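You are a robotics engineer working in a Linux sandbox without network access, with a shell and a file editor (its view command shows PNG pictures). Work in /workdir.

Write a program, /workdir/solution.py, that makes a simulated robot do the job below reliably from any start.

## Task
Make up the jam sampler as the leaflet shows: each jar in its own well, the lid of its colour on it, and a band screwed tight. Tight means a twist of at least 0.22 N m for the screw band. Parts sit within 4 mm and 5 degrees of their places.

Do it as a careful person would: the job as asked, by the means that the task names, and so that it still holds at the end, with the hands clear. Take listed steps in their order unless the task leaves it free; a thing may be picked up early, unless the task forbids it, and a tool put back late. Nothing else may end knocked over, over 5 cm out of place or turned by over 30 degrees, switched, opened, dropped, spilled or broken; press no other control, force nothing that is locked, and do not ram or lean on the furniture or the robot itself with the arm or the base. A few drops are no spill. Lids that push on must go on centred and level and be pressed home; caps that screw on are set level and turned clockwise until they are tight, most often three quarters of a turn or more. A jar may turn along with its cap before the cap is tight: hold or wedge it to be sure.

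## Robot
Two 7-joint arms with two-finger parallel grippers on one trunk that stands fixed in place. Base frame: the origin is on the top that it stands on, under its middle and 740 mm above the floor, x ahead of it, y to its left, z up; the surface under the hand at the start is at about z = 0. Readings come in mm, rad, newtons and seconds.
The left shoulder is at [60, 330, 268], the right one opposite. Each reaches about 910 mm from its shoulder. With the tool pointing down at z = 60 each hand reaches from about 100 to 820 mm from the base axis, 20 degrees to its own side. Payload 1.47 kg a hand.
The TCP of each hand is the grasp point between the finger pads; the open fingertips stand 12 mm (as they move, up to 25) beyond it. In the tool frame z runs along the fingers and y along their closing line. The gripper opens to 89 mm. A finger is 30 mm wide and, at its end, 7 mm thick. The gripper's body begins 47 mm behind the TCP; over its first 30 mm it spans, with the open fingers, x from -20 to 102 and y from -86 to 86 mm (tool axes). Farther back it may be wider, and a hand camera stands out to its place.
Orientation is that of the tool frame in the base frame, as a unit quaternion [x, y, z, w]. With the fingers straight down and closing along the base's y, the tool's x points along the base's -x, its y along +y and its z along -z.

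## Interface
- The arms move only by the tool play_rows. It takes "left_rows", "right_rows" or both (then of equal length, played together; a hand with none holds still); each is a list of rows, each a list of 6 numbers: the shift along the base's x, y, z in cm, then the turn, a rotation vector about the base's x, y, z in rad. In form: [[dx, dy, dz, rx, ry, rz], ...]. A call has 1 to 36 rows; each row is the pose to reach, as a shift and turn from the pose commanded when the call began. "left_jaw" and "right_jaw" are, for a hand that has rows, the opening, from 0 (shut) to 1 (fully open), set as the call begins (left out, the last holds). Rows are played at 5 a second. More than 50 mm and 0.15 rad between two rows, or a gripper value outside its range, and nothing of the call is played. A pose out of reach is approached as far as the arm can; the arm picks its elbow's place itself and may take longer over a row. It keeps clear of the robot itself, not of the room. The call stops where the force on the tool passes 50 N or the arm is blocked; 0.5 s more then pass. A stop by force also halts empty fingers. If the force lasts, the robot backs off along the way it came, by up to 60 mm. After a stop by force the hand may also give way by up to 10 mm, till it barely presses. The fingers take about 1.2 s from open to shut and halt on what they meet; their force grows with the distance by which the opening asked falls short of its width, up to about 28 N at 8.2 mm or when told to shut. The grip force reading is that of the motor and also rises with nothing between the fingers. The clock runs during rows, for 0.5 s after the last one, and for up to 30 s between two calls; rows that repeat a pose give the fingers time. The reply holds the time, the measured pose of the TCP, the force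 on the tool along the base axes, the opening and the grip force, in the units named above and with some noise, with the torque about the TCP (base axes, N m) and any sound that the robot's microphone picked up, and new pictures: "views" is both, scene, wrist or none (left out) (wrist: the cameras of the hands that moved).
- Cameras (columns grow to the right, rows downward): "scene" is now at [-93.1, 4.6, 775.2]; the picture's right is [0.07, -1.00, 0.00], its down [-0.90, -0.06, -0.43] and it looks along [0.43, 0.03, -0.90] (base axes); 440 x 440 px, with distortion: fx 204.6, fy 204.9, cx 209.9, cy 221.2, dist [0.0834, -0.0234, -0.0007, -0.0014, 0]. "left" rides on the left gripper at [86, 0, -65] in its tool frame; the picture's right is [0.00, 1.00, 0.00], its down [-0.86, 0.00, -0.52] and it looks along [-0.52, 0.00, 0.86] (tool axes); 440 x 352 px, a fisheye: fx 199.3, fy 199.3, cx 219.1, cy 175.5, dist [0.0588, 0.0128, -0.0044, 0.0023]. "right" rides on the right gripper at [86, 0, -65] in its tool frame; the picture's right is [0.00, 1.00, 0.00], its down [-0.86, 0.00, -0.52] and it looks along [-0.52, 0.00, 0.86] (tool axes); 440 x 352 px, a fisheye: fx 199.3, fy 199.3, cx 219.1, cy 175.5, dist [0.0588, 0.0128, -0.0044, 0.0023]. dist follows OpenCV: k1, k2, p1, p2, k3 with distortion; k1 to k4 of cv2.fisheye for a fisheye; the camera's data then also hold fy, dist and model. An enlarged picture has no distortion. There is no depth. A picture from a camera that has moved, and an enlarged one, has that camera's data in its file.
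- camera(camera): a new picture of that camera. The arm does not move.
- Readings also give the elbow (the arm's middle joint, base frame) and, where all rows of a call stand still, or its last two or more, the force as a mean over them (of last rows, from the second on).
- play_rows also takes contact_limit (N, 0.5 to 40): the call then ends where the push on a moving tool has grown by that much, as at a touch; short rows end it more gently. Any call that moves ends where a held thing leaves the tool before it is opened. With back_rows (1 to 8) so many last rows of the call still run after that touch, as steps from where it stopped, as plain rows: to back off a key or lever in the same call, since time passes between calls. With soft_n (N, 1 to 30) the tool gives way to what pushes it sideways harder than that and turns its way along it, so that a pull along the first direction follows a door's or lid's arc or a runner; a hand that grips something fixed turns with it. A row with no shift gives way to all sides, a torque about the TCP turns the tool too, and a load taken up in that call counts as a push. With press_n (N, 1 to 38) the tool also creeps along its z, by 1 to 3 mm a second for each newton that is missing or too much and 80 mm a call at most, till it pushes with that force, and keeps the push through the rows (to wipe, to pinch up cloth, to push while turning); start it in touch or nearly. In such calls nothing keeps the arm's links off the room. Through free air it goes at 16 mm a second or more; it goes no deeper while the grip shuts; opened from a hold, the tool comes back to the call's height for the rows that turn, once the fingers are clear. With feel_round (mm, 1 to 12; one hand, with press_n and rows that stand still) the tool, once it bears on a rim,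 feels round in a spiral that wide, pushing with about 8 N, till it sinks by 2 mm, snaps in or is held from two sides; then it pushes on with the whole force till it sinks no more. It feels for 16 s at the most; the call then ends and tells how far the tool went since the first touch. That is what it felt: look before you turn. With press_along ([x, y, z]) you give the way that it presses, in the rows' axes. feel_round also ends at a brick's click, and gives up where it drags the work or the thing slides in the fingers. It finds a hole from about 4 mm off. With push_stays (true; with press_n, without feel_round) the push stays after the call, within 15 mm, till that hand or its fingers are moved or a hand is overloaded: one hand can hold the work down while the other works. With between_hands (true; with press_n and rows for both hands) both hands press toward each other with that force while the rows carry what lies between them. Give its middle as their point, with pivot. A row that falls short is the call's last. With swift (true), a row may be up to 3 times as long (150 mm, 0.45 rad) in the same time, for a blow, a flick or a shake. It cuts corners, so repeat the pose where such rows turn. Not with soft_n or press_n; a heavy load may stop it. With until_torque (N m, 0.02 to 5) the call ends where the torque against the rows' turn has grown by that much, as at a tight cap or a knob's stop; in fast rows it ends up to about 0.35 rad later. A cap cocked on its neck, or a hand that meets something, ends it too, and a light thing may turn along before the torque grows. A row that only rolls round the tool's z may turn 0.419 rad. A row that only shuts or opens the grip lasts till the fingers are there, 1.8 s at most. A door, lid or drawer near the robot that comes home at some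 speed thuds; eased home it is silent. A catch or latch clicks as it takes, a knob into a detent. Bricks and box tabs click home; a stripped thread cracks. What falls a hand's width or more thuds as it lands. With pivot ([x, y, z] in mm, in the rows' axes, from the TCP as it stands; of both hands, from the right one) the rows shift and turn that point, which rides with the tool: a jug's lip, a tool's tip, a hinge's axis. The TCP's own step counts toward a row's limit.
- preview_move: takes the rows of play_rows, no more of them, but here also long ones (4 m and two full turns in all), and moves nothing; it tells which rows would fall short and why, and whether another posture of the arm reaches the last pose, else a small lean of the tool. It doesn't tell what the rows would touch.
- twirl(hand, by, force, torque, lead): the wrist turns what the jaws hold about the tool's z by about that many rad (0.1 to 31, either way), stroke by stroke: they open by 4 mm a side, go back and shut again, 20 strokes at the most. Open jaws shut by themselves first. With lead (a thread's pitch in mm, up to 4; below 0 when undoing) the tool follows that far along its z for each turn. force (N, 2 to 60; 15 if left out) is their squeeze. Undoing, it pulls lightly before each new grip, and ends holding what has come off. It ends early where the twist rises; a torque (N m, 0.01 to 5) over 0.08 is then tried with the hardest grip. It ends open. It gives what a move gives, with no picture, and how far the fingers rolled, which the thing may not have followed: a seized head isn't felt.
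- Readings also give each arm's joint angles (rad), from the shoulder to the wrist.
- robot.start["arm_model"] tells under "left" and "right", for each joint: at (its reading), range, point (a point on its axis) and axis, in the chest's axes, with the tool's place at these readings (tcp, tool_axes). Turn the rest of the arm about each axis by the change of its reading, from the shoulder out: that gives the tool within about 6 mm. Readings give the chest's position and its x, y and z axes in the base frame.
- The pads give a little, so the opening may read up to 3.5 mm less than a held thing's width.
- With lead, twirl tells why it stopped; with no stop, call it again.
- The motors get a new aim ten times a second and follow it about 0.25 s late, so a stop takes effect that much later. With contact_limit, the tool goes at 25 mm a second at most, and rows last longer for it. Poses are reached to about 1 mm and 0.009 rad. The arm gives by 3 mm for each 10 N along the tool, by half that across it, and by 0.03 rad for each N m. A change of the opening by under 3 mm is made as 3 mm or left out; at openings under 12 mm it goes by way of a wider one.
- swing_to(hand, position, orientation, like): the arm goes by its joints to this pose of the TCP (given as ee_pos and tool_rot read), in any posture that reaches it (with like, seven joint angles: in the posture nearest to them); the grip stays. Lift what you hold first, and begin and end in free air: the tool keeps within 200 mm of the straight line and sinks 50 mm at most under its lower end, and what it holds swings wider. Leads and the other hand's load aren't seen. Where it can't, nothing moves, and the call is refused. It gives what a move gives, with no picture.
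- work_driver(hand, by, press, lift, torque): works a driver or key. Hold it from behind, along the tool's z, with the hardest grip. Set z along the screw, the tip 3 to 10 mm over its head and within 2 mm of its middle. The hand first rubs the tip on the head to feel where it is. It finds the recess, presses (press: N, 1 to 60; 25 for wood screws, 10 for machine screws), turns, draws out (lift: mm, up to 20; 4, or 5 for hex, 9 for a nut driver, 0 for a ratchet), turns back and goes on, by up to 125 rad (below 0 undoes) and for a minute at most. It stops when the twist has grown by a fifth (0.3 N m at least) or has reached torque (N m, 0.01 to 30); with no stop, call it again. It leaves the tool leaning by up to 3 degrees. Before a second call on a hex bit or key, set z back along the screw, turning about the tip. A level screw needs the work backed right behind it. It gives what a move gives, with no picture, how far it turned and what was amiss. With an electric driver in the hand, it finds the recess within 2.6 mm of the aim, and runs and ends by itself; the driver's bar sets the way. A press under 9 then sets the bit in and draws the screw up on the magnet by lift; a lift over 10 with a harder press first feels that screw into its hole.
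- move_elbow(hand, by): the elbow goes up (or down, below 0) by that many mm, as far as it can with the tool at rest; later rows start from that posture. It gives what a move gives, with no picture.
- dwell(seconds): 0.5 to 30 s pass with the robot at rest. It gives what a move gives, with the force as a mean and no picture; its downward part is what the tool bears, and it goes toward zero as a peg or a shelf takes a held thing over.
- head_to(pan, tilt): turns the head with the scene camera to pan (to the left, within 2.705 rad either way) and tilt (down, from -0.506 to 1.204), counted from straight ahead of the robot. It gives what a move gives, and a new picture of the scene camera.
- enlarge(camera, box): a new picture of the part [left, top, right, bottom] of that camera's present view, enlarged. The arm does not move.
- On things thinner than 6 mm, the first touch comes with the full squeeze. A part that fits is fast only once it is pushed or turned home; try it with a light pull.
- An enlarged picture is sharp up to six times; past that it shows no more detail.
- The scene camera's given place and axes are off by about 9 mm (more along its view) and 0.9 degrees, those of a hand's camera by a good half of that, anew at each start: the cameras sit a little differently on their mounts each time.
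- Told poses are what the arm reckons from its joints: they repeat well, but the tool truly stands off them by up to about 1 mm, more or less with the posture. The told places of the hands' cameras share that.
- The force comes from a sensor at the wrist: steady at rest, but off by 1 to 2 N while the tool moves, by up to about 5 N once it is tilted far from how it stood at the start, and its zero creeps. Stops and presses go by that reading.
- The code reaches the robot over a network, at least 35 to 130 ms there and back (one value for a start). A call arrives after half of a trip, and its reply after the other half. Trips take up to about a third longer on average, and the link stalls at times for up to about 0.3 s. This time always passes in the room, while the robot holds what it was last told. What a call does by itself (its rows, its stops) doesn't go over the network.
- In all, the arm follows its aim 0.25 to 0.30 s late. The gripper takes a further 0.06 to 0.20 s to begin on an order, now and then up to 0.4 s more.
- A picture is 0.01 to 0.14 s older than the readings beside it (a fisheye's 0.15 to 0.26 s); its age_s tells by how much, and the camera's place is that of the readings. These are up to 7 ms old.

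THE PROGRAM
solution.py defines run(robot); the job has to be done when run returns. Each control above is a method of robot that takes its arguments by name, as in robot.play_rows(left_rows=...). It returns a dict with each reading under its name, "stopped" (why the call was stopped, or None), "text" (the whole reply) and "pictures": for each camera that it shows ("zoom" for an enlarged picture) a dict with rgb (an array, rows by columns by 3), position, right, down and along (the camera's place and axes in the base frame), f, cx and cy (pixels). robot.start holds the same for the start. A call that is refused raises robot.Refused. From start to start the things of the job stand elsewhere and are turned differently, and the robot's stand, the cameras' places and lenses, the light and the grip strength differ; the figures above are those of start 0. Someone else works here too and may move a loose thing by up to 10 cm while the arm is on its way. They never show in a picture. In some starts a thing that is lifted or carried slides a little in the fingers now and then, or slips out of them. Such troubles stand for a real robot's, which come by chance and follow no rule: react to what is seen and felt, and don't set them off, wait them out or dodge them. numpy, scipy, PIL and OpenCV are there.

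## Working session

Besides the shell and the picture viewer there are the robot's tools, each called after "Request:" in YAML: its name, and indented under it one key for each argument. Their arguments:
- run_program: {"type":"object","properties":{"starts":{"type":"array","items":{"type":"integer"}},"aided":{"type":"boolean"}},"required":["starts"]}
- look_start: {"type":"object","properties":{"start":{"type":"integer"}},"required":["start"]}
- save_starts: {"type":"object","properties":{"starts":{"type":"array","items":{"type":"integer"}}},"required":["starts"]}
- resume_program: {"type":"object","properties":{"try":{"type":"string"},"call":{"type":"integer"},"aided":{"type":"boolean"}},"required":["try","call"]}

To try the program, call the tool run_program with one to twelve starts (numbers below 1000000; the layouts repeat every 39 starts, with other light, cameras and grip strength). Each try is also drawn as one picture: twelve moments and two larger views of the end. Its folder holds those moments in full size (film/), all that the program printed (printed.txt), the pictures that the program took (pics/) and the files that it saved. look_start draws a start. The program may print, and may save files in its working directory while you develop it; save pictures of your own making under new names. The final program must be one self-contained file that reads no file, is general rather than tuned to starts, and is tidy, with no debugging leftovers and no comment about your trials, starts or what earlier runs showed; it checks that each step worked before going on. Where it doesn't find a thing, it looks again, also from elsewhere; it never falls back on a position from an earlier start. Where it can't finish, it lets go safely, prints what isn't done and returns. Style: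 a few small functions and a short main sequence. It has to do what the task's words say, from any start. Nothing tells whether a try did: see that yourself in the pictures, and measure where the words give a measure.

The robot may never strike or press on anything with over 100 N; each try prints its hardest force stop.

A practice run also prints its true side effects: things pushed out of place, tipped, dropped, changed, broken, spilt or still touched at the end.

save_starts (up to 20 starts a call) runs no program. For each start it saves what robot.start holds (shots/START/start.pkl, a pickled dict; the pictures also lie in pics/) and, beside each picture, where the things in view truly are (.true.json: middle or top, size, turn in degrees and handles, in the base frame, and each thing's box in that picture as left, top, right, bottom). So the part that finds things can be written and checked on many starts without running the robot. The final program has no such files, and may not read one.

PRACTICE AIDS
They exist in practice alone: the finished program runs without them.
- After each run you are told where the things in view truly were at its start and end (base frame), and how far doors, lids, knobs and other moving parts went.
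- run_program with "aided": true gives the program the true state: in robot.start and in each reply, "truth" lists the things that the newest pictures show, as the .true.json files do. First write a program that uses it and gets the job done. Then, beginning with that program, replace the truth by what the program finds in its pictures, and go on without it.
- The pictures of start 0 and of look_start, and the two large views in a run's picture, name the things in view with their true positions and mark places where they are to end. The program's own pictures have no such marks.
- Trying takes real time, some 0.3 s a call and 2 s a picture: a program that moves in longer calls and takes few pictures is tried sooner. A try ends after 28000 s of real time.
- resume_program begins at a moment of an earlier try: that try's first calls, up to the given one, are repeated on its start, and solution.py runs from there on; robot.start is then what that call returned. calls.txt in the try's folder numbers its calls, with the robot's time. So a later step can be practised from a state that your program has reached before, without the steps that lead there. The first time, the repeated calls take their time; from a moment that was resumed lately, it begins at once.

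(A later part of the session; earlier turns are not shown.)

```bash
cd /workdir; cat dev/src/d_find.py dev/src/e_plan.py
```

```text
# ---------------------------------------------------------------- finding things

def find_leaflet(view):
    """The frame of the leaflet, a pale sheet that leans back, and how clear its outline is."""
    def outline(margin):
        half, low, high = 210 + margin, -margin / 306, 1 + margin / 306
        sides = [grid(np.linspace(-190, 190, 9), [low, high]), grid([-half, half], np.linspace(0.07, 0.93, 6))]
        x, rise = np.vstack(sides).T
        return np.column_stack([x, 153 * rise - 96, 265 * rise])

    def score(places, yaw):
        inner, outer = (view.sample(places + from_frame((0, 0, yaw), outline(margin)), pale) for margin in (-9, 9))
        return np.tanh((inner - outer) / (0.1 * (inner + outer) + 1e-3)).mean(1)

    pale = np.maximum(2 * view.rgb.min(-1) - view.rgb.max(-1), 0)
    return best_frame(score, grid(range(480, 760, 7), range(-450, 450, 7), [0]), np.radians(range(-117, -62, 3)))


def find_caddy(view, near=None, filled=()):
    """The rough frame of the caddy, by its row of coloured labels or the jars in it, and how well they match."""
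    def score(places, yaw, count=None):
        shares = [view.sample(places + from_frame((0, 0, yaw), marks[colour][:count]), soft[colour]).mean(1)
                  for colour in COLOURS]
        return np.sqrt(shares).mean(0)

    label = grid([0, -36, -18, 18, 36], [LABEL_Y], [CADDY_TOP])
    jar = grid([0, -16, 16], [WELL_Y, WELL_Y - 16, WELL_Y + 16], [76])
    marks = {colour: (jar if colour in filled else label) + [x, 0, 0] for colour, x in WELL_X.items()}
    soft = {colour: view.blurred(colour, 8) for colour in COLOURS}
    if near is None:
        anywhere = grid(range(100, 650, 14), range(-450, 450, 14), [0])
        near = best_frame(partial(score, count=1), anywhere, np.radians(range(0, 360, 6)))[0]
    for span in (30, 5):
        steps = np.linspace(-span, span, 13)
        near, match = best_frame(score, grid(near[0] + steps, near[1] + steps, [0]), near[2] + steps / 300)
    return near, match


def circle_dashes(centre, radius, angles):
    return centre + radius * heading(angles[:, None] + [0, 0.01])


def caddy_outline(caddy):
    """Dashes along the rims of the wells and the ends of the labels."""
    label = grid([-39, 39], LABEL_Y + np.linspace(-8, 8, 5), [0])[:, None] + [[0, 0, 0], [0, 1, 0]]
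    well = circle_dashes([0, WELL_Y, 0], WELL_RADIUS, np.radians(np.arange(0, 360, 12)))
    return from_frame(caddy, np.vstack([np.vstack([well, label]) + [x, 0, CADDY_TOP] for x in WELL_X.values()]))


def fit_mount(views, caddy, depth):
    """A fit's quality, the caddy's frame and the camera's error; depth: a guess at the error along its view."""
    def outline(figures, view):
        view.set_error(figures[3:])
        return caddy_outline(figures[:3])

    def rough_pixels(view):
        view.set_error(start[3:])
        return view.project(caddy_outline(find_caddy(view, caddy)[0])[::9, 0])

    def rough_misfit(offsets):
        figures = start + offsets * spread
        gaps = [view.project(outline(figures, view)[::9, 0]) - pixels for view, pixels in zip(views, rough)]
        return np.append(np.ravel(gaps) / 6, offsets)

    start, spread = np.append(caddy, [0, 0, depth, 0, 0, 0]), np.array([30, 30, 0.1, 4, 4, 0.1, 0.008, 0.008, 0.008])
    rough = [rough_pixels(view) for view in views]
    start = start + least_squares(rough_misfit, np.zeros(9)).x * spread
    spread[5] = 7
    figures, quality = fit_edges(views, outline, start, spread, (6, 4, 3, 2))
    return quality, figures[:3], figures[3:]


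def calibrate(views, caddy):
    """The best fit of a hand camera's mount to its views of the caddy from several sides."""
    fits = []
    for depth in (0, 8, -8, 16, -16, 24, -24):
        fits.append(fit_mount(views, caddy, depth))
        if fits[-1][0] > 0.85:
            break
    return max(fits, key=lambda fit: fit[0])


def toward_camera(view, points):
    offset = view.origin - points
    return np.arctan2(offset[..., 1], offset[..., 0])


def find_well(view, well, reach):
    """The middle of the well's rim within reach of its expected place, or None."""
    dashes = circle_dashes(0, WELL_RADIUS, toward_camera(view, well) + np.linspace(-2.1, 2.1, 48))
    start = view.best_place(dashes[::2], around(well, reach, 0.8))
    middle, quality = fit_edges([view], lambda place, _: place + dashes, start, np.array([2, 2, 0.01]), (2.5, 1.5))
    print("well", middle - well, "%.2f" % quality)  #dbg
    return middle if quality > 0.5 else None


def likeness(view, kind, colour, tops):
    """How much the picture looks like that part with its top at each of these places, from 0 to 1."""
    def share(tint, radius, depth=0, angles=np.arange(12) * np.pi / 6):
        ring = radius * heading(toward_camera(view, tops)[:, None] + angles)
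        return view.sample(tops[:, None] + ring - depth * UP, view.tints[tint]).mean(1)

    if kind is BAND:
        middle = share(colour, 10) if colour else 1 - np.maximum(share("gold", 10), 0.7 * share("any", 10))
        signs = [share("gold", 22.5), share("gold", 26), middle, 1 - share("gold", 36, 7)]
    elif kind is LID:
        shine = share("bright", 22.5) - np.maximum(share("bright", 15), share("bright", 30))
        signs = [share(colour, 7), share(colour, 16)**2, ramp(share("gold", 22.5) + ramp(shine, 0, 0.4), 0, 0.8),
                 ramp(share("any", 23), 0, 0.5), 1 - share("gold", 31)]
    else:
        front, flanks = np.linspace(-0.8, 0.8, 7), np.array([-1.7, -1.3, 1.3, 1.7])
        shoulder, label, foot = (share("pale", 28, depth, front) for depth in (17, 37, 59))
        signs = [ramp(share(colour, 28, 17, front), 0, 0.6), ramp(share(colour, 10, 4), -0.2, 0.7),
                 ramp(label - shoulder, 0, 0.5), ramp(label - foot, -0.1, 0.3), 1 - share(colour, 37, 20, flanks),
                 ramp(share("pale", 24, 2) - shoulder, 0.1, 0.5), ramp(share("any", 24, 2), 1.1, 0.6)]
    return np.prod(signs, 0)


def tinted(view, tint, points, pixels):
    """For each point, whether the picture shows the tint near it."""
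    return view.sample(points, cv2.dilate(view.tints[tint], np.ones((pixels, pixels)))) > 0.3


def sightings(view, kind, colour, tops, least=0.3):
    """The parts seen with their tops at these places, the likeliest first."""
    tops = tops[tinted(view, colour or "gold", tops + [0 if colour else 24, 0, 0], 7)]
    scores, parts = likeness(view, kind, colour, tops), []
    while len(parts) < (1 if colour else 4) and scores.max(initial=0) > least:
        near = np.linalg.norm(tops - tops[scores.argmax()], axis=1) < 45
        top = np.average(tops[near], 0, scores[near]**4)
        parts.append(Part(kind, colour, top, score=scores.max() * (1 - np.linalg.norm(top - view.origin) / 2000)))
        scores[near] = 0
    return parts


def find_toppled(view, colour, places, yaws):
    """The likeliest jar that lies on its side with its middle over one of these places."""
    def score(places, yaw):
        def share(tint, lengths, angles, radius=28):
            x, angle = grid(lengths, angles).T
            y, z = radius * np.sin(facing + angle), JAR.radius + radius * np.cos(facing + angle)
            points = np.stack(np.broadcast_arrays(x, y, z), -1)
            return view.sample(places + from_frame((0, 0, yaw), points), soft[tint]).mean(1)

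        facing = np.arctan2((view.origin - places) @ heading(yaw + np.pi / 2), view.origin[2] - 28)
        front = np.linspace(-1, 1, 5)
        signs = [ramp(share(colour, (-30, -23, -16), front), 0, 0.9), ramp(share(colour, [16], front), 0, 0.9),
                 ramp(share("pale", (-7, 7), front) - share("pale", (-15, 15), front), 0, 1),
                 ramp(share("pale", [31], front, 24) - share("pale", [-31], front), -0.2, 0.4),
                 1 - share(colour, (-28, -18, 15), (-1.5, 1.5), 34)]
        return np.sqrt(np.prod(signs, 0).clip(0))

    soft = {tint: view.blurred(tint, 1.5) for tint in (colour, "pale")}
    frame, match = best_frame(score, places, yaws)
    return Part(JAR, colour, from_frame(frame, [35 - TOPPLED_GRIP, 0, 50]), heading(frame[2]), match, fallen=True)


def fallen_sightings(view, kind, colour, places):
    """What may be a dropped part at these places: a band on wood or on its jar, a lid's underside, a lying jar."""
    if kind is BAND:
        return sightings(view, BAND, None, np.vstack([places + 20 * UP, places + 73 * UP]), least=0.12)
    if kind is LID:
        discs = sightings(view, LID, "gold", places + LID.height * UP)
        return [disc.but(colour=colour, score=0.4 * disc.score, fallen=True) for disc in discs]
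    places = places[tinted(view, colour, places + 40 * UP, 21)][::3]
    jars = [find_toppled(view, colour, places, AZIMUTHS[::2])] if len(places) else []
    return [jar for jar in jars if jar.score > 0.3]


def around(point, reach, step, heights=(0,)):
    steps = np.arange(-reach, reach + step / 2, step)
    return point + grid(steps, steps, heights)


# circular edges that a camera sees: radius, depth under the top, and the arc, counted from the side that faces it
EDGES = {JAR: [(28, 24, -1.1, 1.1), (28, 46, -1.1, 1.1), (21.1, -0.6, -1.5, 1.5), (24.4, -0.6, 1.7, 4.6)],
         LID: [(20, -0.6, -1.5, 1.5), (20, -0.6, 1.6, 4.7), (24.9, -0.6, 1.2, 5.1)],
         BAND: [(20.7, -0.6, -1.8, 1.8), (27.6, -0.6, -1.5, 1.5), (27.6, -0.6, 1.6, 4.7)]}
UNDERSIDE_EDGES = {LID: [(24.7, 0, -1.5, 1.5), (24.7, 0, 1.6, 4.7)],
                   BAND: [(20.7, 12.5, 1.2, 5.1), (25.8, -0.6, 2, 4.3), *EDGES[BAND][1:]]}


def measure(view, part, tops, rise=0.01, tilt=1e-4):
    """The part fitted to the picture's edges from the best of these places; rise, tilt: how far those may be off."""
    def tipped(figures):
        return Rotation.from_rotvec([-figures[4], figures[3], 0]).as_matrix()

    def outline(figures, _=None):
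        return figures[:3] + dashes @ tipped(figures).T

    facing = toward_camera(view, part.top)
    dashes = np.concatenate([circle_dashes(-depth * UP, radius, facing + np.linspace(first, last, 24))
                             for radius, depth, first, last in (UNDERSIDE_EDGES if part.fallen else EDGES)[part.kind]])
    start = np.append(view.best_place(outline(np.append([0, 0, 0], part.axis[:2]))[::2], tops), part.axis[:2])
    figures, quality = fit_edges([view], outline, start, np.array([2, 2, rise, tilt, tilt]), (2.5, 1.2, 1.2))
    return part.but(top=figures[:3], axis=tipped(figures)[:, 2], score=quality)


def locate(view, part, reach, heights=(0,), **freedom):
    """The part as a close picture shows it within reach of its expected place, or None."""
    tops = around(part.top, reach, 0.8, heights)
    scores = likeness(view, part.kind, "gold" if part.fallen and part.kind is LID else part.colour, tops)
    likely = scores.max() > (0.02 if part.kind is JAR else 0.15)
    found = likely and measure(view, part, tops[scores > 0.2 * scores.max()], **freedom)
    print("locate", part.kind.name, part.colour, part.top, "%.2f" % scores.max(), found and "%s %s %.2f %s" % (found.top - part.top, np.degrees(found.axis[:2]), found.score, truth(found)) or truth(part))  #dbg
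    return found if found and found.score > 0.6 else None


def find_place(view, table, colour, reach):
    """The middle of a well, by its rim or by what was last put there; None if that is not seen within reach."""
    kind = table.filled.get(colour)
    if kind is None:
        return find_well(view, table.well(colour), reach)
    seen = locate(view, Part(kind, colour, table.well(colour, kind.end_top)), reach)
    return seen and seen.top


# ---------------------------------------------------------------- planning

CRUISE, HOVER = 175.0, 160.0
AZIMUTHS = np.radians(np.arange(0, 360, 10))
TURNING_LEANS, HOLDING_LEANS = (28, 35, 42, 48, -35, -42, -48, -55), (44, 50, -48, -54, -60)
STROKE = 0.18
Plan = namedtuple("Plan", "cost hand pose second")


class Part:
    """A jar, lid or band: top is the middle of its upper face, axis that face's normal.

    A fallen lid or band lies upside down. A fallen jar lies on its side: top is then over the place
    to take it, and axis points to its mouth.
    """

    def __init__(self, kind, colour, top, axis=UP, score=0.0, fallen=False):
        self.kind, self.colour, self.top = kind, colour, np.array(top, float)
        self.axis, self.score, self.fallen = axis, score, fallen

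    def but(self, **changes):
        return Part(**{**vars(self), **changes})

    def toppled(self):
        return self.fallen and self.kind is JAR

    def by_proper_top(self):
        """This fallen part with the top and axis of the face that belongs on top."""
        if self.kind is JAR:
            return Part(JAR, self.colour, self.top - 22 * UP + TOPPLED_GRIP * self.axis, self.axis)
        return Part(self.kind, self.colour, self.top - self.kind.height * self.axis, -self.axis)


class Table:
    """Where things stand, as last seen."""

    def __init__(self):
        self.caddy = self.leaflet = None
        self.loose = []
        self.missed = []  # sightings that a close look did not bear out
        self.clutter = []  # posts (x, y, radius, top) where the fingertips met something
        self.lane = []  # values of y between which the back of the table belongs to this job
        self.filled = {}  # for each colour, the kind of part that was last put at its well

    def enter(self, part):
        """Notes a sighting, unless a better one of the same part is known or it is a faint one that misled before."""
        def alike(others, reach):
            return [other for other in others if (other.kind, other.colour) == (part.kind, part.colour)
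                    and np.linalg.norm(other.top - part.top) < reach]

        twins = alike(self.loose, np.inf if part.colour else 45)
        misled = part.score < 0.55 and any(other.fallen == part.fallen for other in alike(self.missed, 15))
        if not misled and all(part.score > known.score for known in twins):
            self.loose = [known for known in self.loose if known not in twins] + [part]

    def well(self, colour, z=CADDY_TOP):
        return from_frame(self.caddy, [WELL_X[colour], WELL_Y, z])

    def jar_posts(self):
        return [(*self.well(colour)[:2], JAR.radius, kind.end_top) for colour, kind in self.filled.items()]

    def clearance(self, hand, poses, opening, but=None):
        """For each pose, the arm's distance from the things on the table, leaving out what stands at the place but."""
        centres, radii = arm_balls(hand, poses, opening)
        parts = [(*part.top[:2], part.kind.radius, part.top[2]) for part in self.loose]
        gaps = [post_gap(centres, *post) for post in parts + self.clutter + self.jar_posts()
                if but is None or np.hypot(*(but[:2] - post[:2])) > 15]
        gaps += [caddy_gap(centres, self.caddy), leaflet_gap(centres, self.leaflet) - 15,
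                 neighbours_gap(centres, self.lane), np.where(radii > 15, centres[..., 2] - 15, np.inf)]
        return (np.minimum.reduce(gaps) - radii).min(1)

    def room(self, hand, poses, opening, but=None):
        """For each pose, how much is to spare: from the things on the table, from the robot and in the reach."""
        centres, radii = arm_balls(hand, poses, opening)
        body = np.minimum(robot_gap(centres), post_gap(centres, *SHOULDER[OTHER[hand]][:2], 120, 500)) - radii
        reach = np.linalg.norm(wrist_offset(hand, poses), axis=1)
        roll = np.abs(poses[:, 3] - bearing(hand, poses))
        return np.minimum.reduce([self.clearance(hand, poses, opening, but), body.min(1),
                                  (reach - 190) / 3, (705 - reach) / 2, (2.9 - roll) * 50])

    def free_spot(self, hand):
        """A pose just over the clearest patch of the table between the arms."""
        poses = grid(np.arange(180, 460, 20), np.arange(self.leaflet[1] - 120, 340, 20), [25], [0], [0])
        room = np.minimum.reduce([self.room(hand, poses + [0, 0, 0, roll, 0], AJAR) for roll in (-1, 0, 1)])
        return poses[(room - np.abs(poses[:, 1]) / 100).argmax()]


def crowding(room):
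    """Cost of having little room."""
    return np.exp(np.minimum(2 - room / 5, 20))


def shortlist(plans, count=6):
    """The best few of these plans that differ from one another."""
    def differ(one, other):
        return one.hand != other.hand or np.abs((one.pose - other.pose)[3:] * [1, 2]).max() > 0.4

    chosen = []
    for plan in sorted(plans, key=lambda plan: plan.cost):
        if plan.cost < 60 and len(chosen) < count and all(differ(plan, other) for other in chosen):
            chosen.append(plan)
    return chosen


def in_turn(plans, attempt):
    """The plans, led by another of the good ones at each attempt."""
    first = attempt % max(sum(plan.cost < plans[0].cost + 3 for plan in plans), 1)
    return plans[first:] + plans[:first]


def ranked_grips(table, hand, point, lean, opening, roll=0.0, azimuths=AZIMUTHS):
    """Plans for gripping at point, the best first."""
    poses = grip_poses(hand, point, azimuths, lean)
    room = np.minimum(table.room(hand, poses, opening, point), table.room(hand, at_height(poses, CRUISE), opening))
    costs = crowding(room) + 0.3 * np.abs(poses[:, 3] - bearing(hand, poses) - roll)
    return [Plan(costs[i], hand, poses[i], None) for i in np.argsort(costs)]


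def transfer_plans(table, part, target, busy_hand):
    """Plans for bringing part to target: a pose to pick it and a second one to place it."""
    kind, plans = part.kind, []
    azimuths = [np.arctan2(-part.axis[1], -part.axis[0])] if part.toppled() else AZIMUTHS
    for hand, lean in product(HANDS, np.radians([0, 15, -15, 28, -28, 38])):
        place = ranked_grips(table, hand, target - kind.grip * UP, lean, kind.opening)[0]
        cost = (30 * abs(lean) if part.fallen else place.cost + 5 * abs(lean)) + 0.5 * (hand != busy_hand)
        plans += [Plan(cost + pick.cost + np.linalg.norm(part.top - SHOULDER[hand]) / 150, hand, pick.pose, place.pose)
                  for pick in ranked_grips(table, hand, part.top - kind.grip * UP, lean, kind.opening, 0.0, azimuths)]
    return shortlist(plans)


def leaning_grips(table, hand, point, leans, shallow):
    """Poses all round a jar at a well and their costs; shallow ones reach only just past its middle."""
    poses = np.vstack([grip_poses(hand, point, table.caddy[2] + AZIMUTHS, lean) for lean in np.radians(leans)])
    lean = poses[:, 4:]
    poses = shifted(poses, shallow * np.sign(lean) * (23 * np.cos(lean) - 2.5) * heading(poses[:, 3]))
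    room = np.minimum.reduce([table.room(hand, backed_off(poses, distance), AJAR, point) for distance in (6, 35, 70)])
    stretch = np.abs(np.linalg.norm(wrist_offset(hand, poses), axis=1) - 420) / 300
    return poses, crowding(room) + stretch + np.abs(lean[:, 0] - 0.1) + 100 * (room < 3)


def tightening_plans(table, top):
    """Plans for two hands that lean apart: one hand's pose on the band and, second, the other's on the jar."""
    plans = []
    for hand in HANDS:
        turns, turn_costs = leaning_grips(table, hand, top - BAND.grip * UP, TURNING_LEANS, shallow=False)
        holds, hold_costs = leaning_grips(table, OTHER[hand], at_height(top, 32), HOLDING_LEANS, shallow=True)
        skews = np.abs(wrap(turns[:, 3:4] - holds[:, 3] + np.pi * (turns[:, 4:] * holds[:, 4] > 0)))
        costs = turn_costs[:, None] + hold_costs + 3 * skews
        costs[skews > 2 * (np.abs(turns[:, 4:]) + np.abs(holds[:, 4]) - 1.47)] = np.inf
        for i, j in zip(*np.unravel_index(np.argsort(costs, axis=None)[:400], costs.shape)):
            way_in = np.linspace(holds[j], backed_off(holds[j], 50), 3)
            gap = arms_gap(OTHER[hand], way_in, turns[i]).min()
            if gap > 4.5:
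                cost = costs[i, j] + crowding(2 * gap - 10)
                plans.append(Plan(cost, hand, turns[i] + [0, 0, 0, STROKE / 2, 0], holds[j]))
    return shortlist(plans, 12)


def screwing_plans(table, top, busy_hand):
    """Plans for long clockwise strokes round the band's axis: from a pose to a second one."""
    plans = []
    for hand, lean in product(HANDS, np.radians([0, 15, 28])):
        poses = grip_poses(hand, top - BAND.grip * UP, AZIMUTHS, lean)
        poses = poses[np.argsort(poses[:, 3])]
        room = np.minimum(table.room(hand, poses, AJAR, top), table.room(hand, at_height(poses, CRUISE), AJAR))
        for last, first in combinations(range(len(poses)), 2):
            strokes = 7.5 / (poses[first, 3] - poses[last, 3])
            cost = np.ceil(strokes) + strokes / 4 + crowding(room[last:first + 1].min()) + 5 * lean
            if strokes > 1.7:
                plans.append(Plan(cost + 2 * (hand != busy_hand), hand, poses[first], poses[last]))
    return shortlist(plans)


def routes(table, hand, start, goal, other_pose):
    """Corners of clear ways from start to goal, the best first: straight over, drawn in to the shoulder, or high."""
    def drawn_in(pose, radius, leaning):
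        wrist, pose = wrist_offset(hand, pose), pose * [1, 1, 1, 1, leaning]
        return shifted(pose, at_height(wrist * min(radius / np.hypot(*wrist[:2]), 1) - wrist_offset(hand, pose), 0))

    ways = {}
    for z, tuck in product((CRUISE, 340), [(700, True), (420, True), (300, True), (320, False)]):
        first, last = (at_height(pose, max(pose[2], z)) for pose in (start, goal))
        second, third = drawn_in(first, *tuck), drawn_in(last, *tuck)
        for corners in ([first, second, third, last], [first, third, last], [first, second, last]):
            poses = path(hand, [start, *corners, goal])
            aloft = poses[poses[:, 2] >= CRUISE - 1]
            gap = np.minimum(table.clearance(hand, aloft, 74) - 12, arms_gap(hand, aloft, other_pose))
            if gap.min() > min(0, gap[0] - 1, gap[-1] - 1):
                cost = crowding(np.minimum(gap, table.room(hand, aloft, 74))).sum() / 3 + len(poses) / 20
                ways[round(cost, 2)] = [*corners, goal]
    return [ways[cost] for cost in sorted(ways)]
```

```bash
cd /workdir; cat dev/src/f_arms.py dev/src/g_eyes.py
```

```text
# ---------------------------------------------------------------- moving

PARKED_JOINTS = [-0.5, -0.4, -0.65, 2.05, -0.2, 1.4, 0.2]


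def lookout(hand, outward, reach):
    """A pose high over everything on the table, the arm swung outward by that angle."""
    azimuth = outward * SIDE[hand]
    return np.array([*at_height(SHOULDER[hand] + reach * heading(azimuth), 320), azimuth, 0])


def parking_pose(hand):
    return lookout(hand, 1.25, 400)


class Arms:
    """The robot's two arms, moved by poses."""

    def __init__(self, robot, table):
        self.robot, self.table, self.now = robot, table, robot.start
        self.busy = "right"

    def call(self, control, **arguments):
        """Uses one of the robot's controls and keeps its readings; true if it was stopped or refused."""
        try:
            self.now = getattr(self.robot, control)(**arguments)
        except self.robot.Refused:
            return True
        return bool(self.now["stopped"])

    def read(self, hand, name):
        return np.array(self.now[f"{hand}_{name}"], float)

    def axes(self, hand):
        return Rotation.from_quat(self.read(hand, "tool_rot")).as_matrix()

    def pose(self, hand):
        """The measured pose, its azimuth wound as the last joint is."""
        axes = self.axes(hand)
        angles = np.arctan2(axes[0, 1], -axes[1, 1]), np.arctan2(-axes[2, 0], -axes[2, 2])
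        pose = np.append(self.read(hand, "ee_pos"), angles)
        middle = bearing(hand, pose) + 0.3 * SIDE[hand] * self.read(hand, "joint angles")[6]
        pose[3] = middle + wrap(pose[3] - middle)
        return pose

    def rows(self, hand, poses):
        turns = Rotation.from_matrix(tool_axes(poses) @ self.axes(hand).T).as_rotvec()
        for before, turn in zip(turns, turns[1:]):
            if np.linalg.norm(turn - before) > np.pi:
                turn *= 1 - 2 * np.pi / np.linalg.norm(turn)
        return np.hstack([(poses[:, :3] - self.read(hand, "ee_pos")) / 10, turns])

    def play(self, hand, rows, opening=None, **options):
        """Plays rows; true if something stopped them."""
        options[f"{hand}_rows"] = np.asarray(rows, float).tolist()
        if opening is not None:
            options[f"{hand}_jaw"] = opening / FULL_OPENING
        return self.call("play_rows", **options)

    def set_jaws(self, hand, opening):
        self.play(hand, np.zeros((1, 6)), opening)

    def shuts_on(self, hand, kind):
        """Shuts the jaws; true if they stop at the width of this kind of part."""
        self.set_jaws(hand, 0)
        return abs(self.read(hand, "width") - 2 * kind.radius) < 3

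    def press(self, hand, force, opening=None):
        """Pushes straight down with that force for a moment."""
        self.play(hand, np.zeros((3 if opening is None else 6, 6)), opening, press_n=force, press_along=[0, 0, -1])

    def twist(self, hand, centre):
        """The torque that the hand feels about the upright line through centre, in N m."""
        lever = (self.read(hand, "ee_pos") - centre) / 1000
        return self.read(hand, "wrist_torque")[2] + np.cross(lever, self.read(hand, "contact_force"))[2]

    def turn(self, hand, centre, angle, step, **options):
        """Turns the hand clockwise about the upright line through centre; true if something stopped it."""
        rows = np.outer(np.linspace(0, angle, int(angle / step) + 2)[1:], [0, 0, 0, 0, 0, -1])
        return self.play(hand, rows, pivot=(centre - self.read(hand, "ee_pos")).tolist(), **options)

    def roll(self, hand, angle):
        """Rolls a level hand about its fingers' direction, to this angle from upright; true if something stopped it."""
        axes = self.axes(hand)
        angles = (angle - np.arctan2(-axes[2, 1], axes[2, 0])) * ramp(np.arange(1, 15), 0, 12)
        return self.play(hand, np.outer(angles, [0, 0, 0, *axes[:, 2]]))

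    def reaches(self, ways):
        """Whether the hands, one after the other, can go through the corners given for each."""
        paths = {hand: np.vstack([self.pose(hand), path(hand, [self.pose(hand), *corners])])
                 for hand, corners in ways.items()}
        progress = np.linspace(0, len(paths), min(sum(map(len, paths.values())), 37))[1:]
        rows = {f"{hand}_rows": self.rows(hand, poses[np.int32(ramp(progress, i, i + 1) * (len(poses) - 0.5))]).tolist()
                for i, (hand, poses) in enumerate(paths.items())}
        try:
            return "fall short" not in self.robot.preview_move(**rows)["text"]
        except self.robot.Refused:
            return False

    def can_meet(self, hand, turn, hold):
        """Whether one hand can come down to the pose turn, and the other one then move in to the pose hold."""
        other = OTHER[hand]
        firsts = routes(self.table, hand, self.pose(hand), turn, self.pose(other))[:1]
        seconds = routes(self.table, other, self.pose(other), backed_off(hold), turn)[:2]
        return any(self.reaches({hand: first, other: [*second, hold]}) for first, second in product(firsts, seconds))

    def move(self, hand, *corners, opening=None):
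        """Moves through free air and settles; true if it arrived."""
        poses = np.vstack([path(hand, [self.pose(hand), *corners]), corners[-1], corners[-1]])
        for first in range(0, len(poses), 36):
            leg = poses[first:first + 36]
            if self.play(hand, self.rows(hand, leg), opening) or np.linalg.norm(self.pose(hand)[:3] - leg[-1, :3]) > 7:
                return False
        return True

    def feel(self, hand, goal, start=None, limit=3.0, step=4.5):
        """Creeps to goal, by way of start; true if it touched something."""
        start = self.pose(hand) if start is None else start
        count = int(np.clip(np.linalg.norm((goal - start) / [step, step, step, 0.1, 0.1]), 2, 35))
        return self.play(hand, self.rows(hand, np.linspace(start, goal, count + 1)), contact_limit=limit)

    def rise(self, hand, z):
        pose = self.pose(hand)
        return pose[2] > z or self.move(hand, at_height(pose, z))

    def travel(self, hand, goal, then=(), opening=None):
        """Goes to goal over the things on the table, if it can go on from there to the poses in then."""
        joints = self.read(hand, "joint angles")
        if abs(np.sin(joints[1]) * np.sin(joints[2])) > 0.35:
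            self.call("move_elbow", hand=hand, by=200)
        for corners in routes(self.table, hand, self.pose(hand), goal, self.pose(OTHER[hand]))[:6]:
            if self.reaches({hand: [*corners, *then]}):
                return self.move(hand, *corners, opening=opening)
        return False

    def park(self, hand):
        """Takes the arm aside, if need be after a step away from the robot's body, and untwists it there."""
        def parked():
            return np.linalg.norm(self.pose(hand) - goal) < 20

        goal = parking_pose(hand)
        if not parked() and not self.travel(hand, goal) and self.rise(hand, CRUISE - 25):
            if self.pose(hand)[0] < 250:
                self.move(hand, shifted(self.pose(hand), [80, 0, 20]))
            if not self.travel(hand, goal):
                self.rise(hand, 340)
        if self.pose(hand)[2] > 290 and np.abs(self.read(hand, "joint angles") - PARKED_JOINTS).max() > 0.5:
            self.call("swing_to", hand=hand, position=goal[:3].tolist(), like=PARKED_JOINTS,
                      orientation=Rotation.from_matrix(tool_axes(goal)).as_quat().tolist())
        if not parked():
            raise GiveUp(f"the {hand} arm cannot get out of the way")

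    def send(self, hand, goal, then=(), opening=None):
        """Clears the table for this empty hand and takes it to goal, if need be from a fresh posture."""
        self.park(OTHER[hand])
        self.busy = hand
        if np.abs(self.read(hand, "joint angles")[[2, 4]]).max() < 1.4 and self.travel(hand, goal, then, opening):
            return True
        self.park(hand)
        return self.travel(hand, goal, then, opening)

    def stand_back(self):
        """Parks both arms by a high way, before anything on the table is known."""
        for hand in sorted(HANDS, key=lambda hand: -SIDE[hand] * self.pose(hand)[1]):
            self.move(hand, at_height(self.pose(hand), 320), parking_pose(hand))


# ---------------------------------------------------------------- looking

LOOKOUTS = [(1.25, 400), (0.6, 330), (0.15, 480), (-0.45, 480), (-0.95, 290)]
SORTS = [(kind, colour) for kind in (JAR, LID) for colour in COLOURS] + [(BAND, None)]


class Eyes:
    """The cameras, and what they tell about the table."""

    def __init__(self, robot, arms, table):
        self.robot, self.arms, self.table = robot, arms, table
        self.error, self.quality, self.grey = dict.fromkeys(HANDS, np.zeros(6)), dict.fromkeys(HANDS, 0.0), {}
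        self.sought = None
        self.at_start = {hand: (View(robot.start["pictures"][hand]), arms.read(hand, "ee_pos"), arms.axes(hand))
                         for hand in HANDS}

    def scene(self, pan=0.0):
        return View(self.robot.head_to(pan=pan, tilt=1.1)["pictures"]["scene"])

    def wide(self, hand):
        view = View(self.robot.camera(camera=hand)["pictures"][hand], self.error[hand], self.grey.get(hand))
        self.grey[hand] = view.grey
        return view

    def close(self, hand, *points, margin=45):
        """An enlarged picture of the points and the margin round them."""
        self.arms.call("dwell", seconds=0.5)
        view, position, axes = self.at_start[hand]
        rims = np.vstack([point + margin * heading(AZIMUTHS) for point in points])
        pixels = view.project(position + (rims - self.arms.read(hand, "ee_pos")) @ self.arms.axes(hand) @ axes.T)
        half = min(np.ptp(pixels, axis=0).max() / 2, 140)
        middle = np.clip((pixels.min(0) + pixels.max(0)) / 2, half, np.array(view.rgb.shape[1::-1]) - half)
        reply = self.robot.enlarge(camera=hand, box=[int(edge) for edge in (*(middle - half), *(middle + half))])
        return View(reply["pictures"]["zoom"], self.error[hand], self.grey[hand])

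    def close_on(self, hand, part, margin=45):
        return self.close(hand, part.top, part.top - part.kind.height * UP, margin=margin)

    def inspect(self, hand, part):
        """A loose part as the hand above it sees it: as before, else askew or upside down. None if it is gone."""
        if part.toppled():
            return self.inspect_toppled(hand, part)
        view = self.close_on(hand, part, margin=55)
        best = locate(view, part, 18)
        if not best or best.score < 0.85:
            heights = np.arange(part.kind.height, 100, 4) - part.top[2]
            for fallen in (False,) if part.kind is JAR else (False, True):
                seen = locate(view, part.but(fallen=fallen), 18, heights, rise=3, tilt=0.1)
                if seen and (not best or seen.score > best.score + 0.12):
                    best = seen
        return best

    def inspect_toppled(self, hand, jar):
        middle = at_height(jar.top + (TOPPLED_GRIP - JAR.height / 2) * jar.axis, 0)
        view = self.close(hand, middle, middle + 2 * JAR.radius * UP, margin=65)
        seen = find_toppled(view, jar.colour, around(middle, 18, 2), np.radians(range(0, 360, 5)))
        print("toppled", seen.top - jar.top, seen.axis, "%.2f" % seen.score)  #dbg
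        return seen if seen.score > 0.35 else None

    def inspect_placed(self, hand, part):
        """A part at a well, with its height and tilt, as the hand above it sees it."""
        view = self.close(hand, part.top, at_height(part.top, CADDY_TOP))
        seen = measure(view, part, around(part.top, 9, 0.8, (0, 2.5, 5)), rise=2, tilt=0.04)
        print("placed", seen.top - part.top, np.degrees(seen.axis[:2]), "%.2f" % seen.score, truth(part))  #dbg
        return seen

    def open_places(self, view):
        """The places under a camera, on the table or the caddy, where a loose part may lie."""
        table, places = self.table, around(at_height(view.origin, 0), 1.4 * view.origin[2], 3)
        widest_lane = table.leaflet[1] + [-665, 665]
        gaps = [leaflet_gap(places, table.leaflet), robot_gap(places), neighbours_gap(places, widest_lane)]
        places = places[np.minimum.reduce(gaps) > 15]
        places[caddy_gap(places, table.caddy) < 0, 2] = CADDY_TOP
        for post in table.jar_posts():
            sight_lines = np.linspace(places, places + (view.origin - places) / 5, 4)
            places = places[post_gap(sight_lines, *post).min(0) > 15]
        return places

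    def notice(self, view):
        """Enters the loose parts that a wide picture shows; the sought one also if it has fallen over."""
        table, anywhere = self.table, self.open_places(view)
        for kind, colour in SORTS:
            if colour not in table.filled or table.filled[colour].end_top < kind.end_top:
                places = anywhere[caddy_gap(anywhere, table.caddy) > 20] if kind is JAR else anywhere
                parts = sightings(view, kind, colour, places + kind.start_top * UP)
                if (kind, colour) == self.sought:
                    parts += fallen_sightings(view, kind, colour, places)
                for part in parts:
                    table.enter(part)

    def look_around(self, hand):
        self.arms.move(hand, at_height(self.arms.pose(hand), 240), opening=FULL_OPENING)
        self.notice(self.wide(hand))

    def tour(self, hand, attempt=0):
        """Wide pictures from high over this hand's side of the table, from other places at each attempt."""
        self.arms.park(OTHER[hand])
        self.arms.park(hand)
        poses = [lookout(hand, outward + 0.15 * np.sin(2 * attempt), reach + 35 * (attempt % 3))
                 for outward, reach in LOOKOUTS]
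        return [self.wide(hand) for pose in poses if self.arms.move(hand, pose, opening=FULL_OPENING)]

    def over_caddy(self, hand, z, roll=0.0):
        """Takes the hand over the caddy's middle, or as near as it reaches; true if it got there."""
        offset = self.table.caddy[:2] - SHOULDER[hand][:2]
        point = SHOULDER[hand] + np.clip(np.linalg.norm(offset), 240, 640) * heading(np.arctan2(offset[1], offset[0]))
        best = ranked_grips(self.table, hand, at_height(point, z), 0.0, FULL_OPENING, roll)[0]
        return self.arms.travel(hand, best.pose)

    def calibrate(self, hand):
        """Looks at the caddy from three sides to learn its place and how the hand's camera is mounted."""
        middle = from_frame(self.table.caddy, [0, 0, CADDY_TOP])
        views = [self.close(hand, middle, margin=180) for z, roll in ((240, 0.0), (120, 1.6), (120, -1.6))
                 if self.over_caddy(hand, z, roll)]
        if len(views) > 1:
            quality, caddy, error = calibrate(views, self.table.caddy)
            print("calibrated", hand, caddy, error[:3], np.degrees(error[3:]), "%.2f" % quality); ERR[hand] = (error, self.grey[hand])  #dbg
            if quality > max(self.quality[hand], 0.6):
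                self.table.caddy, self.error[hand], self.quality[hand] = caddy, error, quality

    def follow_caddy(self, hand):
        """Looks for the caddy anew; notes its place if the wells at both ends bear that out."""
        table, known = self.table, self.table.caddy
        self.over_caddy(hand, 240)
        table.caddy = find_caddy(self.wide(hand), None, table.filled)[0]
        red, green = (find_place(self.close(hand, table.well(colour, 60), margin=85), table, colour, 30)
                      for colour in ("red", "green"))
        print("follow", table.caddy - known, red, green)  #dbg
        table.caddy = known
        if red is not None and green is not None and abs(np.hypot(*(green - red)[:2]) - 2 * WELL_X["green"]) < 6:
            yaw = np.arctan2(green[1] - red[1], green[0] - red[0])
            table.caddy = np.append(((red + green) / 2 - WELL_Y * heading(yaw + np.pi / 2))[:2], yaw)

    def survey(self, attempt):
        """Looks for the loose parts all over the table."""
        for hand in HANDS:
            for view in self.tour(hand, attempt):
                self.notice(view)

    def first_survey(self):
        """Finds the leaflet, the caddy and the loose parts, and calibrates the hands' cameras on the way."""
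        table, overview = self.table, self.scene()
        table.leaflet = find_leaflet(overview)[0]
        table.lane = [table.leaflet[1] - 480, table.leaflet[1] + 480]
        for attempt, hand in product(range(2), HANDS):
            if self.quality[hand] < 0.75:
                views = self.tour(hand, attempt)
                table.caddy = max((find_caddy(view) for view in [overview, *views[-2:]]), key=lambda found: found[1])[0]
                self.calibrate(hand)
                for view in views:
                    view.set_error(self.error[hand])
                    self.notice(view)
        if not all(self.quality.values()):
            raise GiveUp("the caddy was not found")
```

```bash
cd /workdir; cat dev/src/h_job.py
```

```text
# ---------------------------------------------------------------- picking and placing

AIMING = 195.0
MEETING = np.array([370.0, 0.0, 230.0])
CLOSE_UP_OFFSET = (0.7, 0.0, 0.9)  # a part between the fingers looks this much farther off and lower than it is
NUDGES = [(0, 0, 0), (0, 0, 0), (-1.3, 0, 0), (1.3, 0, 0), (0, -1.3, 0), (0, 1.3, 0)]
# origin: the pose at which to put the part back; top and axis: the part's, in the tool frame
Hold = namedtuple("Hold", "hand origin part top axis")


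class Porter:
    """Brings parts to their wells, checking each move and trying again where it failed."""

    def __init__(self, table, arms, eyes):
        self.table, self.arms, self.eyes = table, arms, eyes
        self.hold = None

    def note_hold(self, hand, origin, part):
        axes = self.arms.axes(hand)
        self.hold = Hold(hand, origin, part, (part.top - self.arms.read(hand, "ee_pos")) @ axes, part.axis @ axes)

    def held_part(self):
        """The held part where the hand has it now."""
        hand, _, part, top, axis = self.hold
        axes = self.arms.axes(hand)
        return part.but(top=self.arms.read(hand, "ee_pos") + axes @ top, axis=axes @ axis, score=0.3)

    def still_held(self):
        return abs(self.arms.read(self.hold.hand, "width") - 2 * self.hold.part.kind.radius + 1) < 3

    def pose_for(self, top, azimuth, tip=0.0):
        """The pose that has the held part with its top there, upright or tipped by that angle toward the azimuth."""
        pose = np.array([0, 0, 0, azimuth, wrap(np.arctan2(-self.hold.axis[0], -self.hold.axis[2]) + tip)])
        return shifted(pose, top - tool_axes(pose) @ self.hold.top)

    def let_go(self):
        hand, opening = self.hold.hand, self.hold.part.kind.opening
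        self.hold = None
        self.arms.set_jaws(hand, opening)
        self.arms.rise(hand, HOVER)

    def put_back(self):
        """Sets the held part down where it was taken, or failing that where the hand is."""
        hand = self.hold.hand
        if self.still_held():
            self.arms.travel(hand, at_height(self.hold.origin, AIMING))
        if self.still_held():
            self.arms.feel(hand, at_height(self.arms.pose(hand), 20))
            if self.held_part().axis[2] > 0.9:
                self.table.loose.append(self.held_part())
        self.let_go()

    def approach(self, part, colour, attempt):
        """Sends a hand over the part, in a way that suits the well of this colour; returns the plan, or None."""
        table, hover = self.table, max(122, part.top[2] + 60)
        table.lane += [part.top[1] - 170, part.top[1] + 170]
        plans = transfer_plans(table, part, table.well(colour, part.kind.end_top), self.arms.busy)
        for plan in in_turn(plans, attempt):
            print("plan", plan.hand, deg(plan.pose))  #dbg
            if self.arms.send(plan.hand, at_height(plan.pose, hover), [plan.pose], part.kind.opening):
                return plan
        return None

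    def pick(self, part, colour, attempt):
        """Takes the part for the well of this colour, or notes where it has gone; true if it is in a hand."""
        table, plan = self.table, self.approach(part, colour, attempt)
        table.loose.remove(part)
        if not plan:
            return False
        seen = self.eyes.inspect(plan.hand, part)
        if not seen:
            table.missed.append(part)
            table.clutter = []
            self.eyes.look_around(plan.hand)
            return False
        shift = seen.top - part.top
        as_planned = np.linalg.norm(shift) < 8 and seen.axis @ part.axis > 0.97 and seen.fallen == part.fallen
        if as_planned and self.grasp(plan.hand, seen, shifted(plan.pose, shift)):
            return not seen.fallen or self.hand_over()
        table.loose.append(seen)
        return False

    def reach_down(self, hand, grip):
        """Lowers the open hand to the pose grip; true if it got there, else notes what stopped the fingertips."""
        arms = self.arms
        if not arms.feel(hand, grip, at_height(grip, arms.pose(hand)[2]), limit=5) or arms.pose(hand)[2] < grip[2] + 2:
            return True
        for across in np.multiply([-1, 1], arms.read(hand, "width") / 2 + 4):
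            x, y, z = arms.read(hand, "ee_pos") + arms.axes(hand) @ [0, across, FINGERTIP]
            self.table.clutter.append((x, y, 8, z + 5))
        return False

    def grasp(self, hand, part, grip):
        """Lowers the hand round the part and shuts it; true if width and picture show it held."""
        if not self.reach_down(hand, grip):
            return False
        if part.fallen and part.kind is LID:  # its thin rim lies on the table, so the fingertips have to stay down
            self.arms.press(hand, 18)
            self.arms.press(hand, 18, opening=0)
        else:
            self.arms.set_jaws(hand, 0)
        if part.toppled():
            seen = part.but(axis=-heading(grip[3]), score=1.0)
        else:
            seen = measure(self.eyes.close_on(hand, part), part, around(part.top, 5, 0.5))
        print("gripped", seen.top - part.top, "%.2f" % seen.score, truth(seen))  #dbg
        self.note_hold(hand, grip, seen)
        if not self.still_held() or seen.score < 0.45:
            self.let_go()
        return bool(self.hold)

    def pass_across(self, offer, apart, roll):
        """Moves the held part into the other hand, rolled so that the fingers miss each other, and leaves it there."""
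        arms, giver, kind = self.arms, self.hold.hand, self.hold.part.kind
        taker = OTHER[giver]
        if not arms.roll(taker, roll):
            arms.feel(giver, offer, limit=5)
            if arms.shuts_on(taker, kind):
                self.note_hold(taker, self.table.free_spot(taker), self.held_part())
            arms.set_jaws(OTHER[self.hold.hand], kind.opening)
            arms.move(giver, apart)
        arms.roll(taker, 0.0)

    def hand_over(self):
        """Gives a part that had fallen to the other hand, which takes it by its proper top; true if it did."""
        arms, giver, kind = self.arms, self.hold.hand, self.hold.part.kind
        self.note_hold(giver, self.hold.origin, self.held_part().by_proper_top())
        taker, azimuth = OTHER[giver], SIDE[giver] * np.pi / 2
        offer = self.pose_for(MEETING, azimuth, -np.pi / 2)
        apart = shifted(offer, 70 * heading(azimuth))
        take = backed_off(np.append(MEETING, [azimuth, -np.pi / 2]), FINGERTIP - min(kind.grip + 1, 32))
        if arms.travel(giver, apart, [offer]) and arms.travel(taker, backed_off(take), [take], kind.opening):
            if arms.move(taker, take):
                self.pass_across(offer, apart, 0.0 if kind is JAR else azimuth)
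            arms.move(taker, backed_off(take))
        print("handed", self.hold.hand == taker, truth(self.held_part()))  #dbg
        arms.park(OTHER[self.hold.hand])
        if self.hold.hand == giver:
            self.put_back()
            self.eyes.look_around(giver)
        return bool(self.hold)

    def check_hold(self, view):
        """Notes how the held part has slid or tipped in the fingers; true if it can still be set in level."""
        held = self.held_part()
        seen = measure(view, held, around(held.top, 4, 1, np.arange(-10, 4)), rise=3, tilt=0.05)
        seen.top += from_frame((0, 0, self.arms.pose(self.hold.hand)[3]), CLOSE_UP_OFFSET)
        print("held", seen.top - held.top, np.degrees(seen.axis[:2]), "%.2f" % seen.score, truth(held))  #dbg
        if np.linalg.norm(seen.axis - held.axis) < 0.04:
            seen.axis = held.axis
            if seen.kind is JAR and np.linalg.norm(seen.top - held.top) < 2:
                seen.top = held.top
        if seen.score > 0.65:
            self.note_hold(self.hold.hand, self.hold.origin, seen)
        return seen.score > 0.65 and abs(self.hold.axis[1]) < 0.07

    def aim(self, colour):
        """Looks at the held part and its place in one picture; returns where its top is to go, or None."""
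        view = self.eyes.close(self.hold.hand, self.held_part().top, self.table.well(colour))
        place = find_place(view, self.table, colour, 12) if self.check_hold(view) else None
        return None if place is None else at_height(place, self.hold.part.kind.end_top)

    def carry(self, colour, attempt):
        """Takes the held part over its well; true if it got there."""
        hand, kind = self.hold.hand, self.hold.part.kind
        top = self.table.well(colour, kind.end_top)
        plans = shortlist(ranked_grips(self.table, hand, top - kind.grip * UP, self.pose_for(top, 0)[4], kind.opening))
        for plan in in_turn(plans, attempt):
            goal = self.pose_for(top, plan.pose[3])
            if not self.still_held() or self.arms.travel(hand, at_height(goal, AIMING), [goal]):
                return self.still_held()
        return False

    def lower(self, top):
        """Feels the held part down until it bears; true if its top got down to there."""
        arms, hand = self.arms, self.hold.hand
        goal = self.pose_for(top, arms.pose(hand)[3])
        high, low, deep = (shifted(goal, rise * UP) for rise in (30, 18, -4))
        limit = 6 if self.hold.part.kind is JAR else 2.5
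        if arms.move(hand, high) and not arms.feel(hand, low, high, limit):
            arms.feel(hand, deep, low, limit, step=2)
        print("touch", self.held_part().top - top, truth(self.held_part()))  #dbg
        return self.still_held() and self.held_part().top[2] < top[2] + 7.5

    def sits(self, hand, part):
        """Whether a part that was just set down lies level in its place; if it lies askew, it counts as loose again."""
        if part.kind is JAR:
            return bool(locate(self.eyes.close(hand, part.top, at_height(part.top, CADDY_TOP)), part, 4))
        seen = self.eyes.inspect_placed(hand, part)
        off_aim, off_well = (np.hypot(*(seen.top - place)[:2]) for place in (part.top, self.table.well(part.colour)))
        perched = part.kind is LID and off_well > 6 and seen.top[2] > LID.end_top + 0.3
        if seen.score > 0.5 and (off_aim > 3 or perched or np.linalg.norm(seen.axis[:2]) > 0.06):
            self.table.loose.append(seen)
            return False
        return seen.score > 0.5

    def place(self, colour):
        """Sets the held part down in its place and lets go of it; true if it is seen to sit there."""
        hand, kind = self.hold.hand, self.hold.part.kind
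        for attempt, nudge in enumerate(NUDGES):
            top = self.aim(colour) if self.carry(colour, attempt) else None
            if top is not None and self.lower(top + nudge):
                if kind is BAND:
                    self.arms.press(hand, 7)
                self.let_go()
                if self.sits(hand, Part(kind, colour, top)):
                    self.table.filled[colour], self.table.clutter = kind, []
                    return True
                self.table.enter(Part(kind, colour, top, score=0.3))
            if not self.hold or not self.still_held() or (top is None and attempt):
                break
        if self.hold:
            self.put_back()
        self.eyes.look_around(hand)
        self.eyes.follow_caddy(hand)
        return False

    def next_part(self, kind, colour):
        """The loose part for this well, or None; bands are taken in the order in which the wells lie."""
        def rank(part):
            return part.colour is None, part.score < 0.3, part.top[1] * np.sin(self.table.caddy[2])

        parts = [part for part in self.table.loose if part.kind is kind and part.colour in (colour, None)]
        return min(parts, key=rank, default=None)

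    def bring(self, kind, colour):
        """Puts a part of this kind at the well of this colour."""
        self.eyes.sought = kind, None if kind is BAND else colour
        for attempt in range(12):
            TAG[0] = f"{kind.name} {colour}"; print("=====", TAG[0])  #dbg
            if attempt in (0, 8):
                self.table.missed = []
            if attempt in (4, 8) or not self.next_part(kind, colour):
                self.eyes.survey(attempt)
            part = self.next_part(kind, colour)
            if part and self.pick(part, colour, attempt) and self.place(colour):
                return
        raise GiveUp(f"the {kind.name} could not be brought to its place")

    def clear_away(self):
        """Sets down what is held, opens the hands and takes them aside."""
        with suppress(GiveUp):
            if self.hold:
                self.put_back()
        for hand in sorted(HANDS, key=lambda hand: self.arms.pose(hand)[2]):
            with suppress(GiveUp):
                self.arms.set_jaws(hand, BAND.opening)
                self.arms.park(hand)
```

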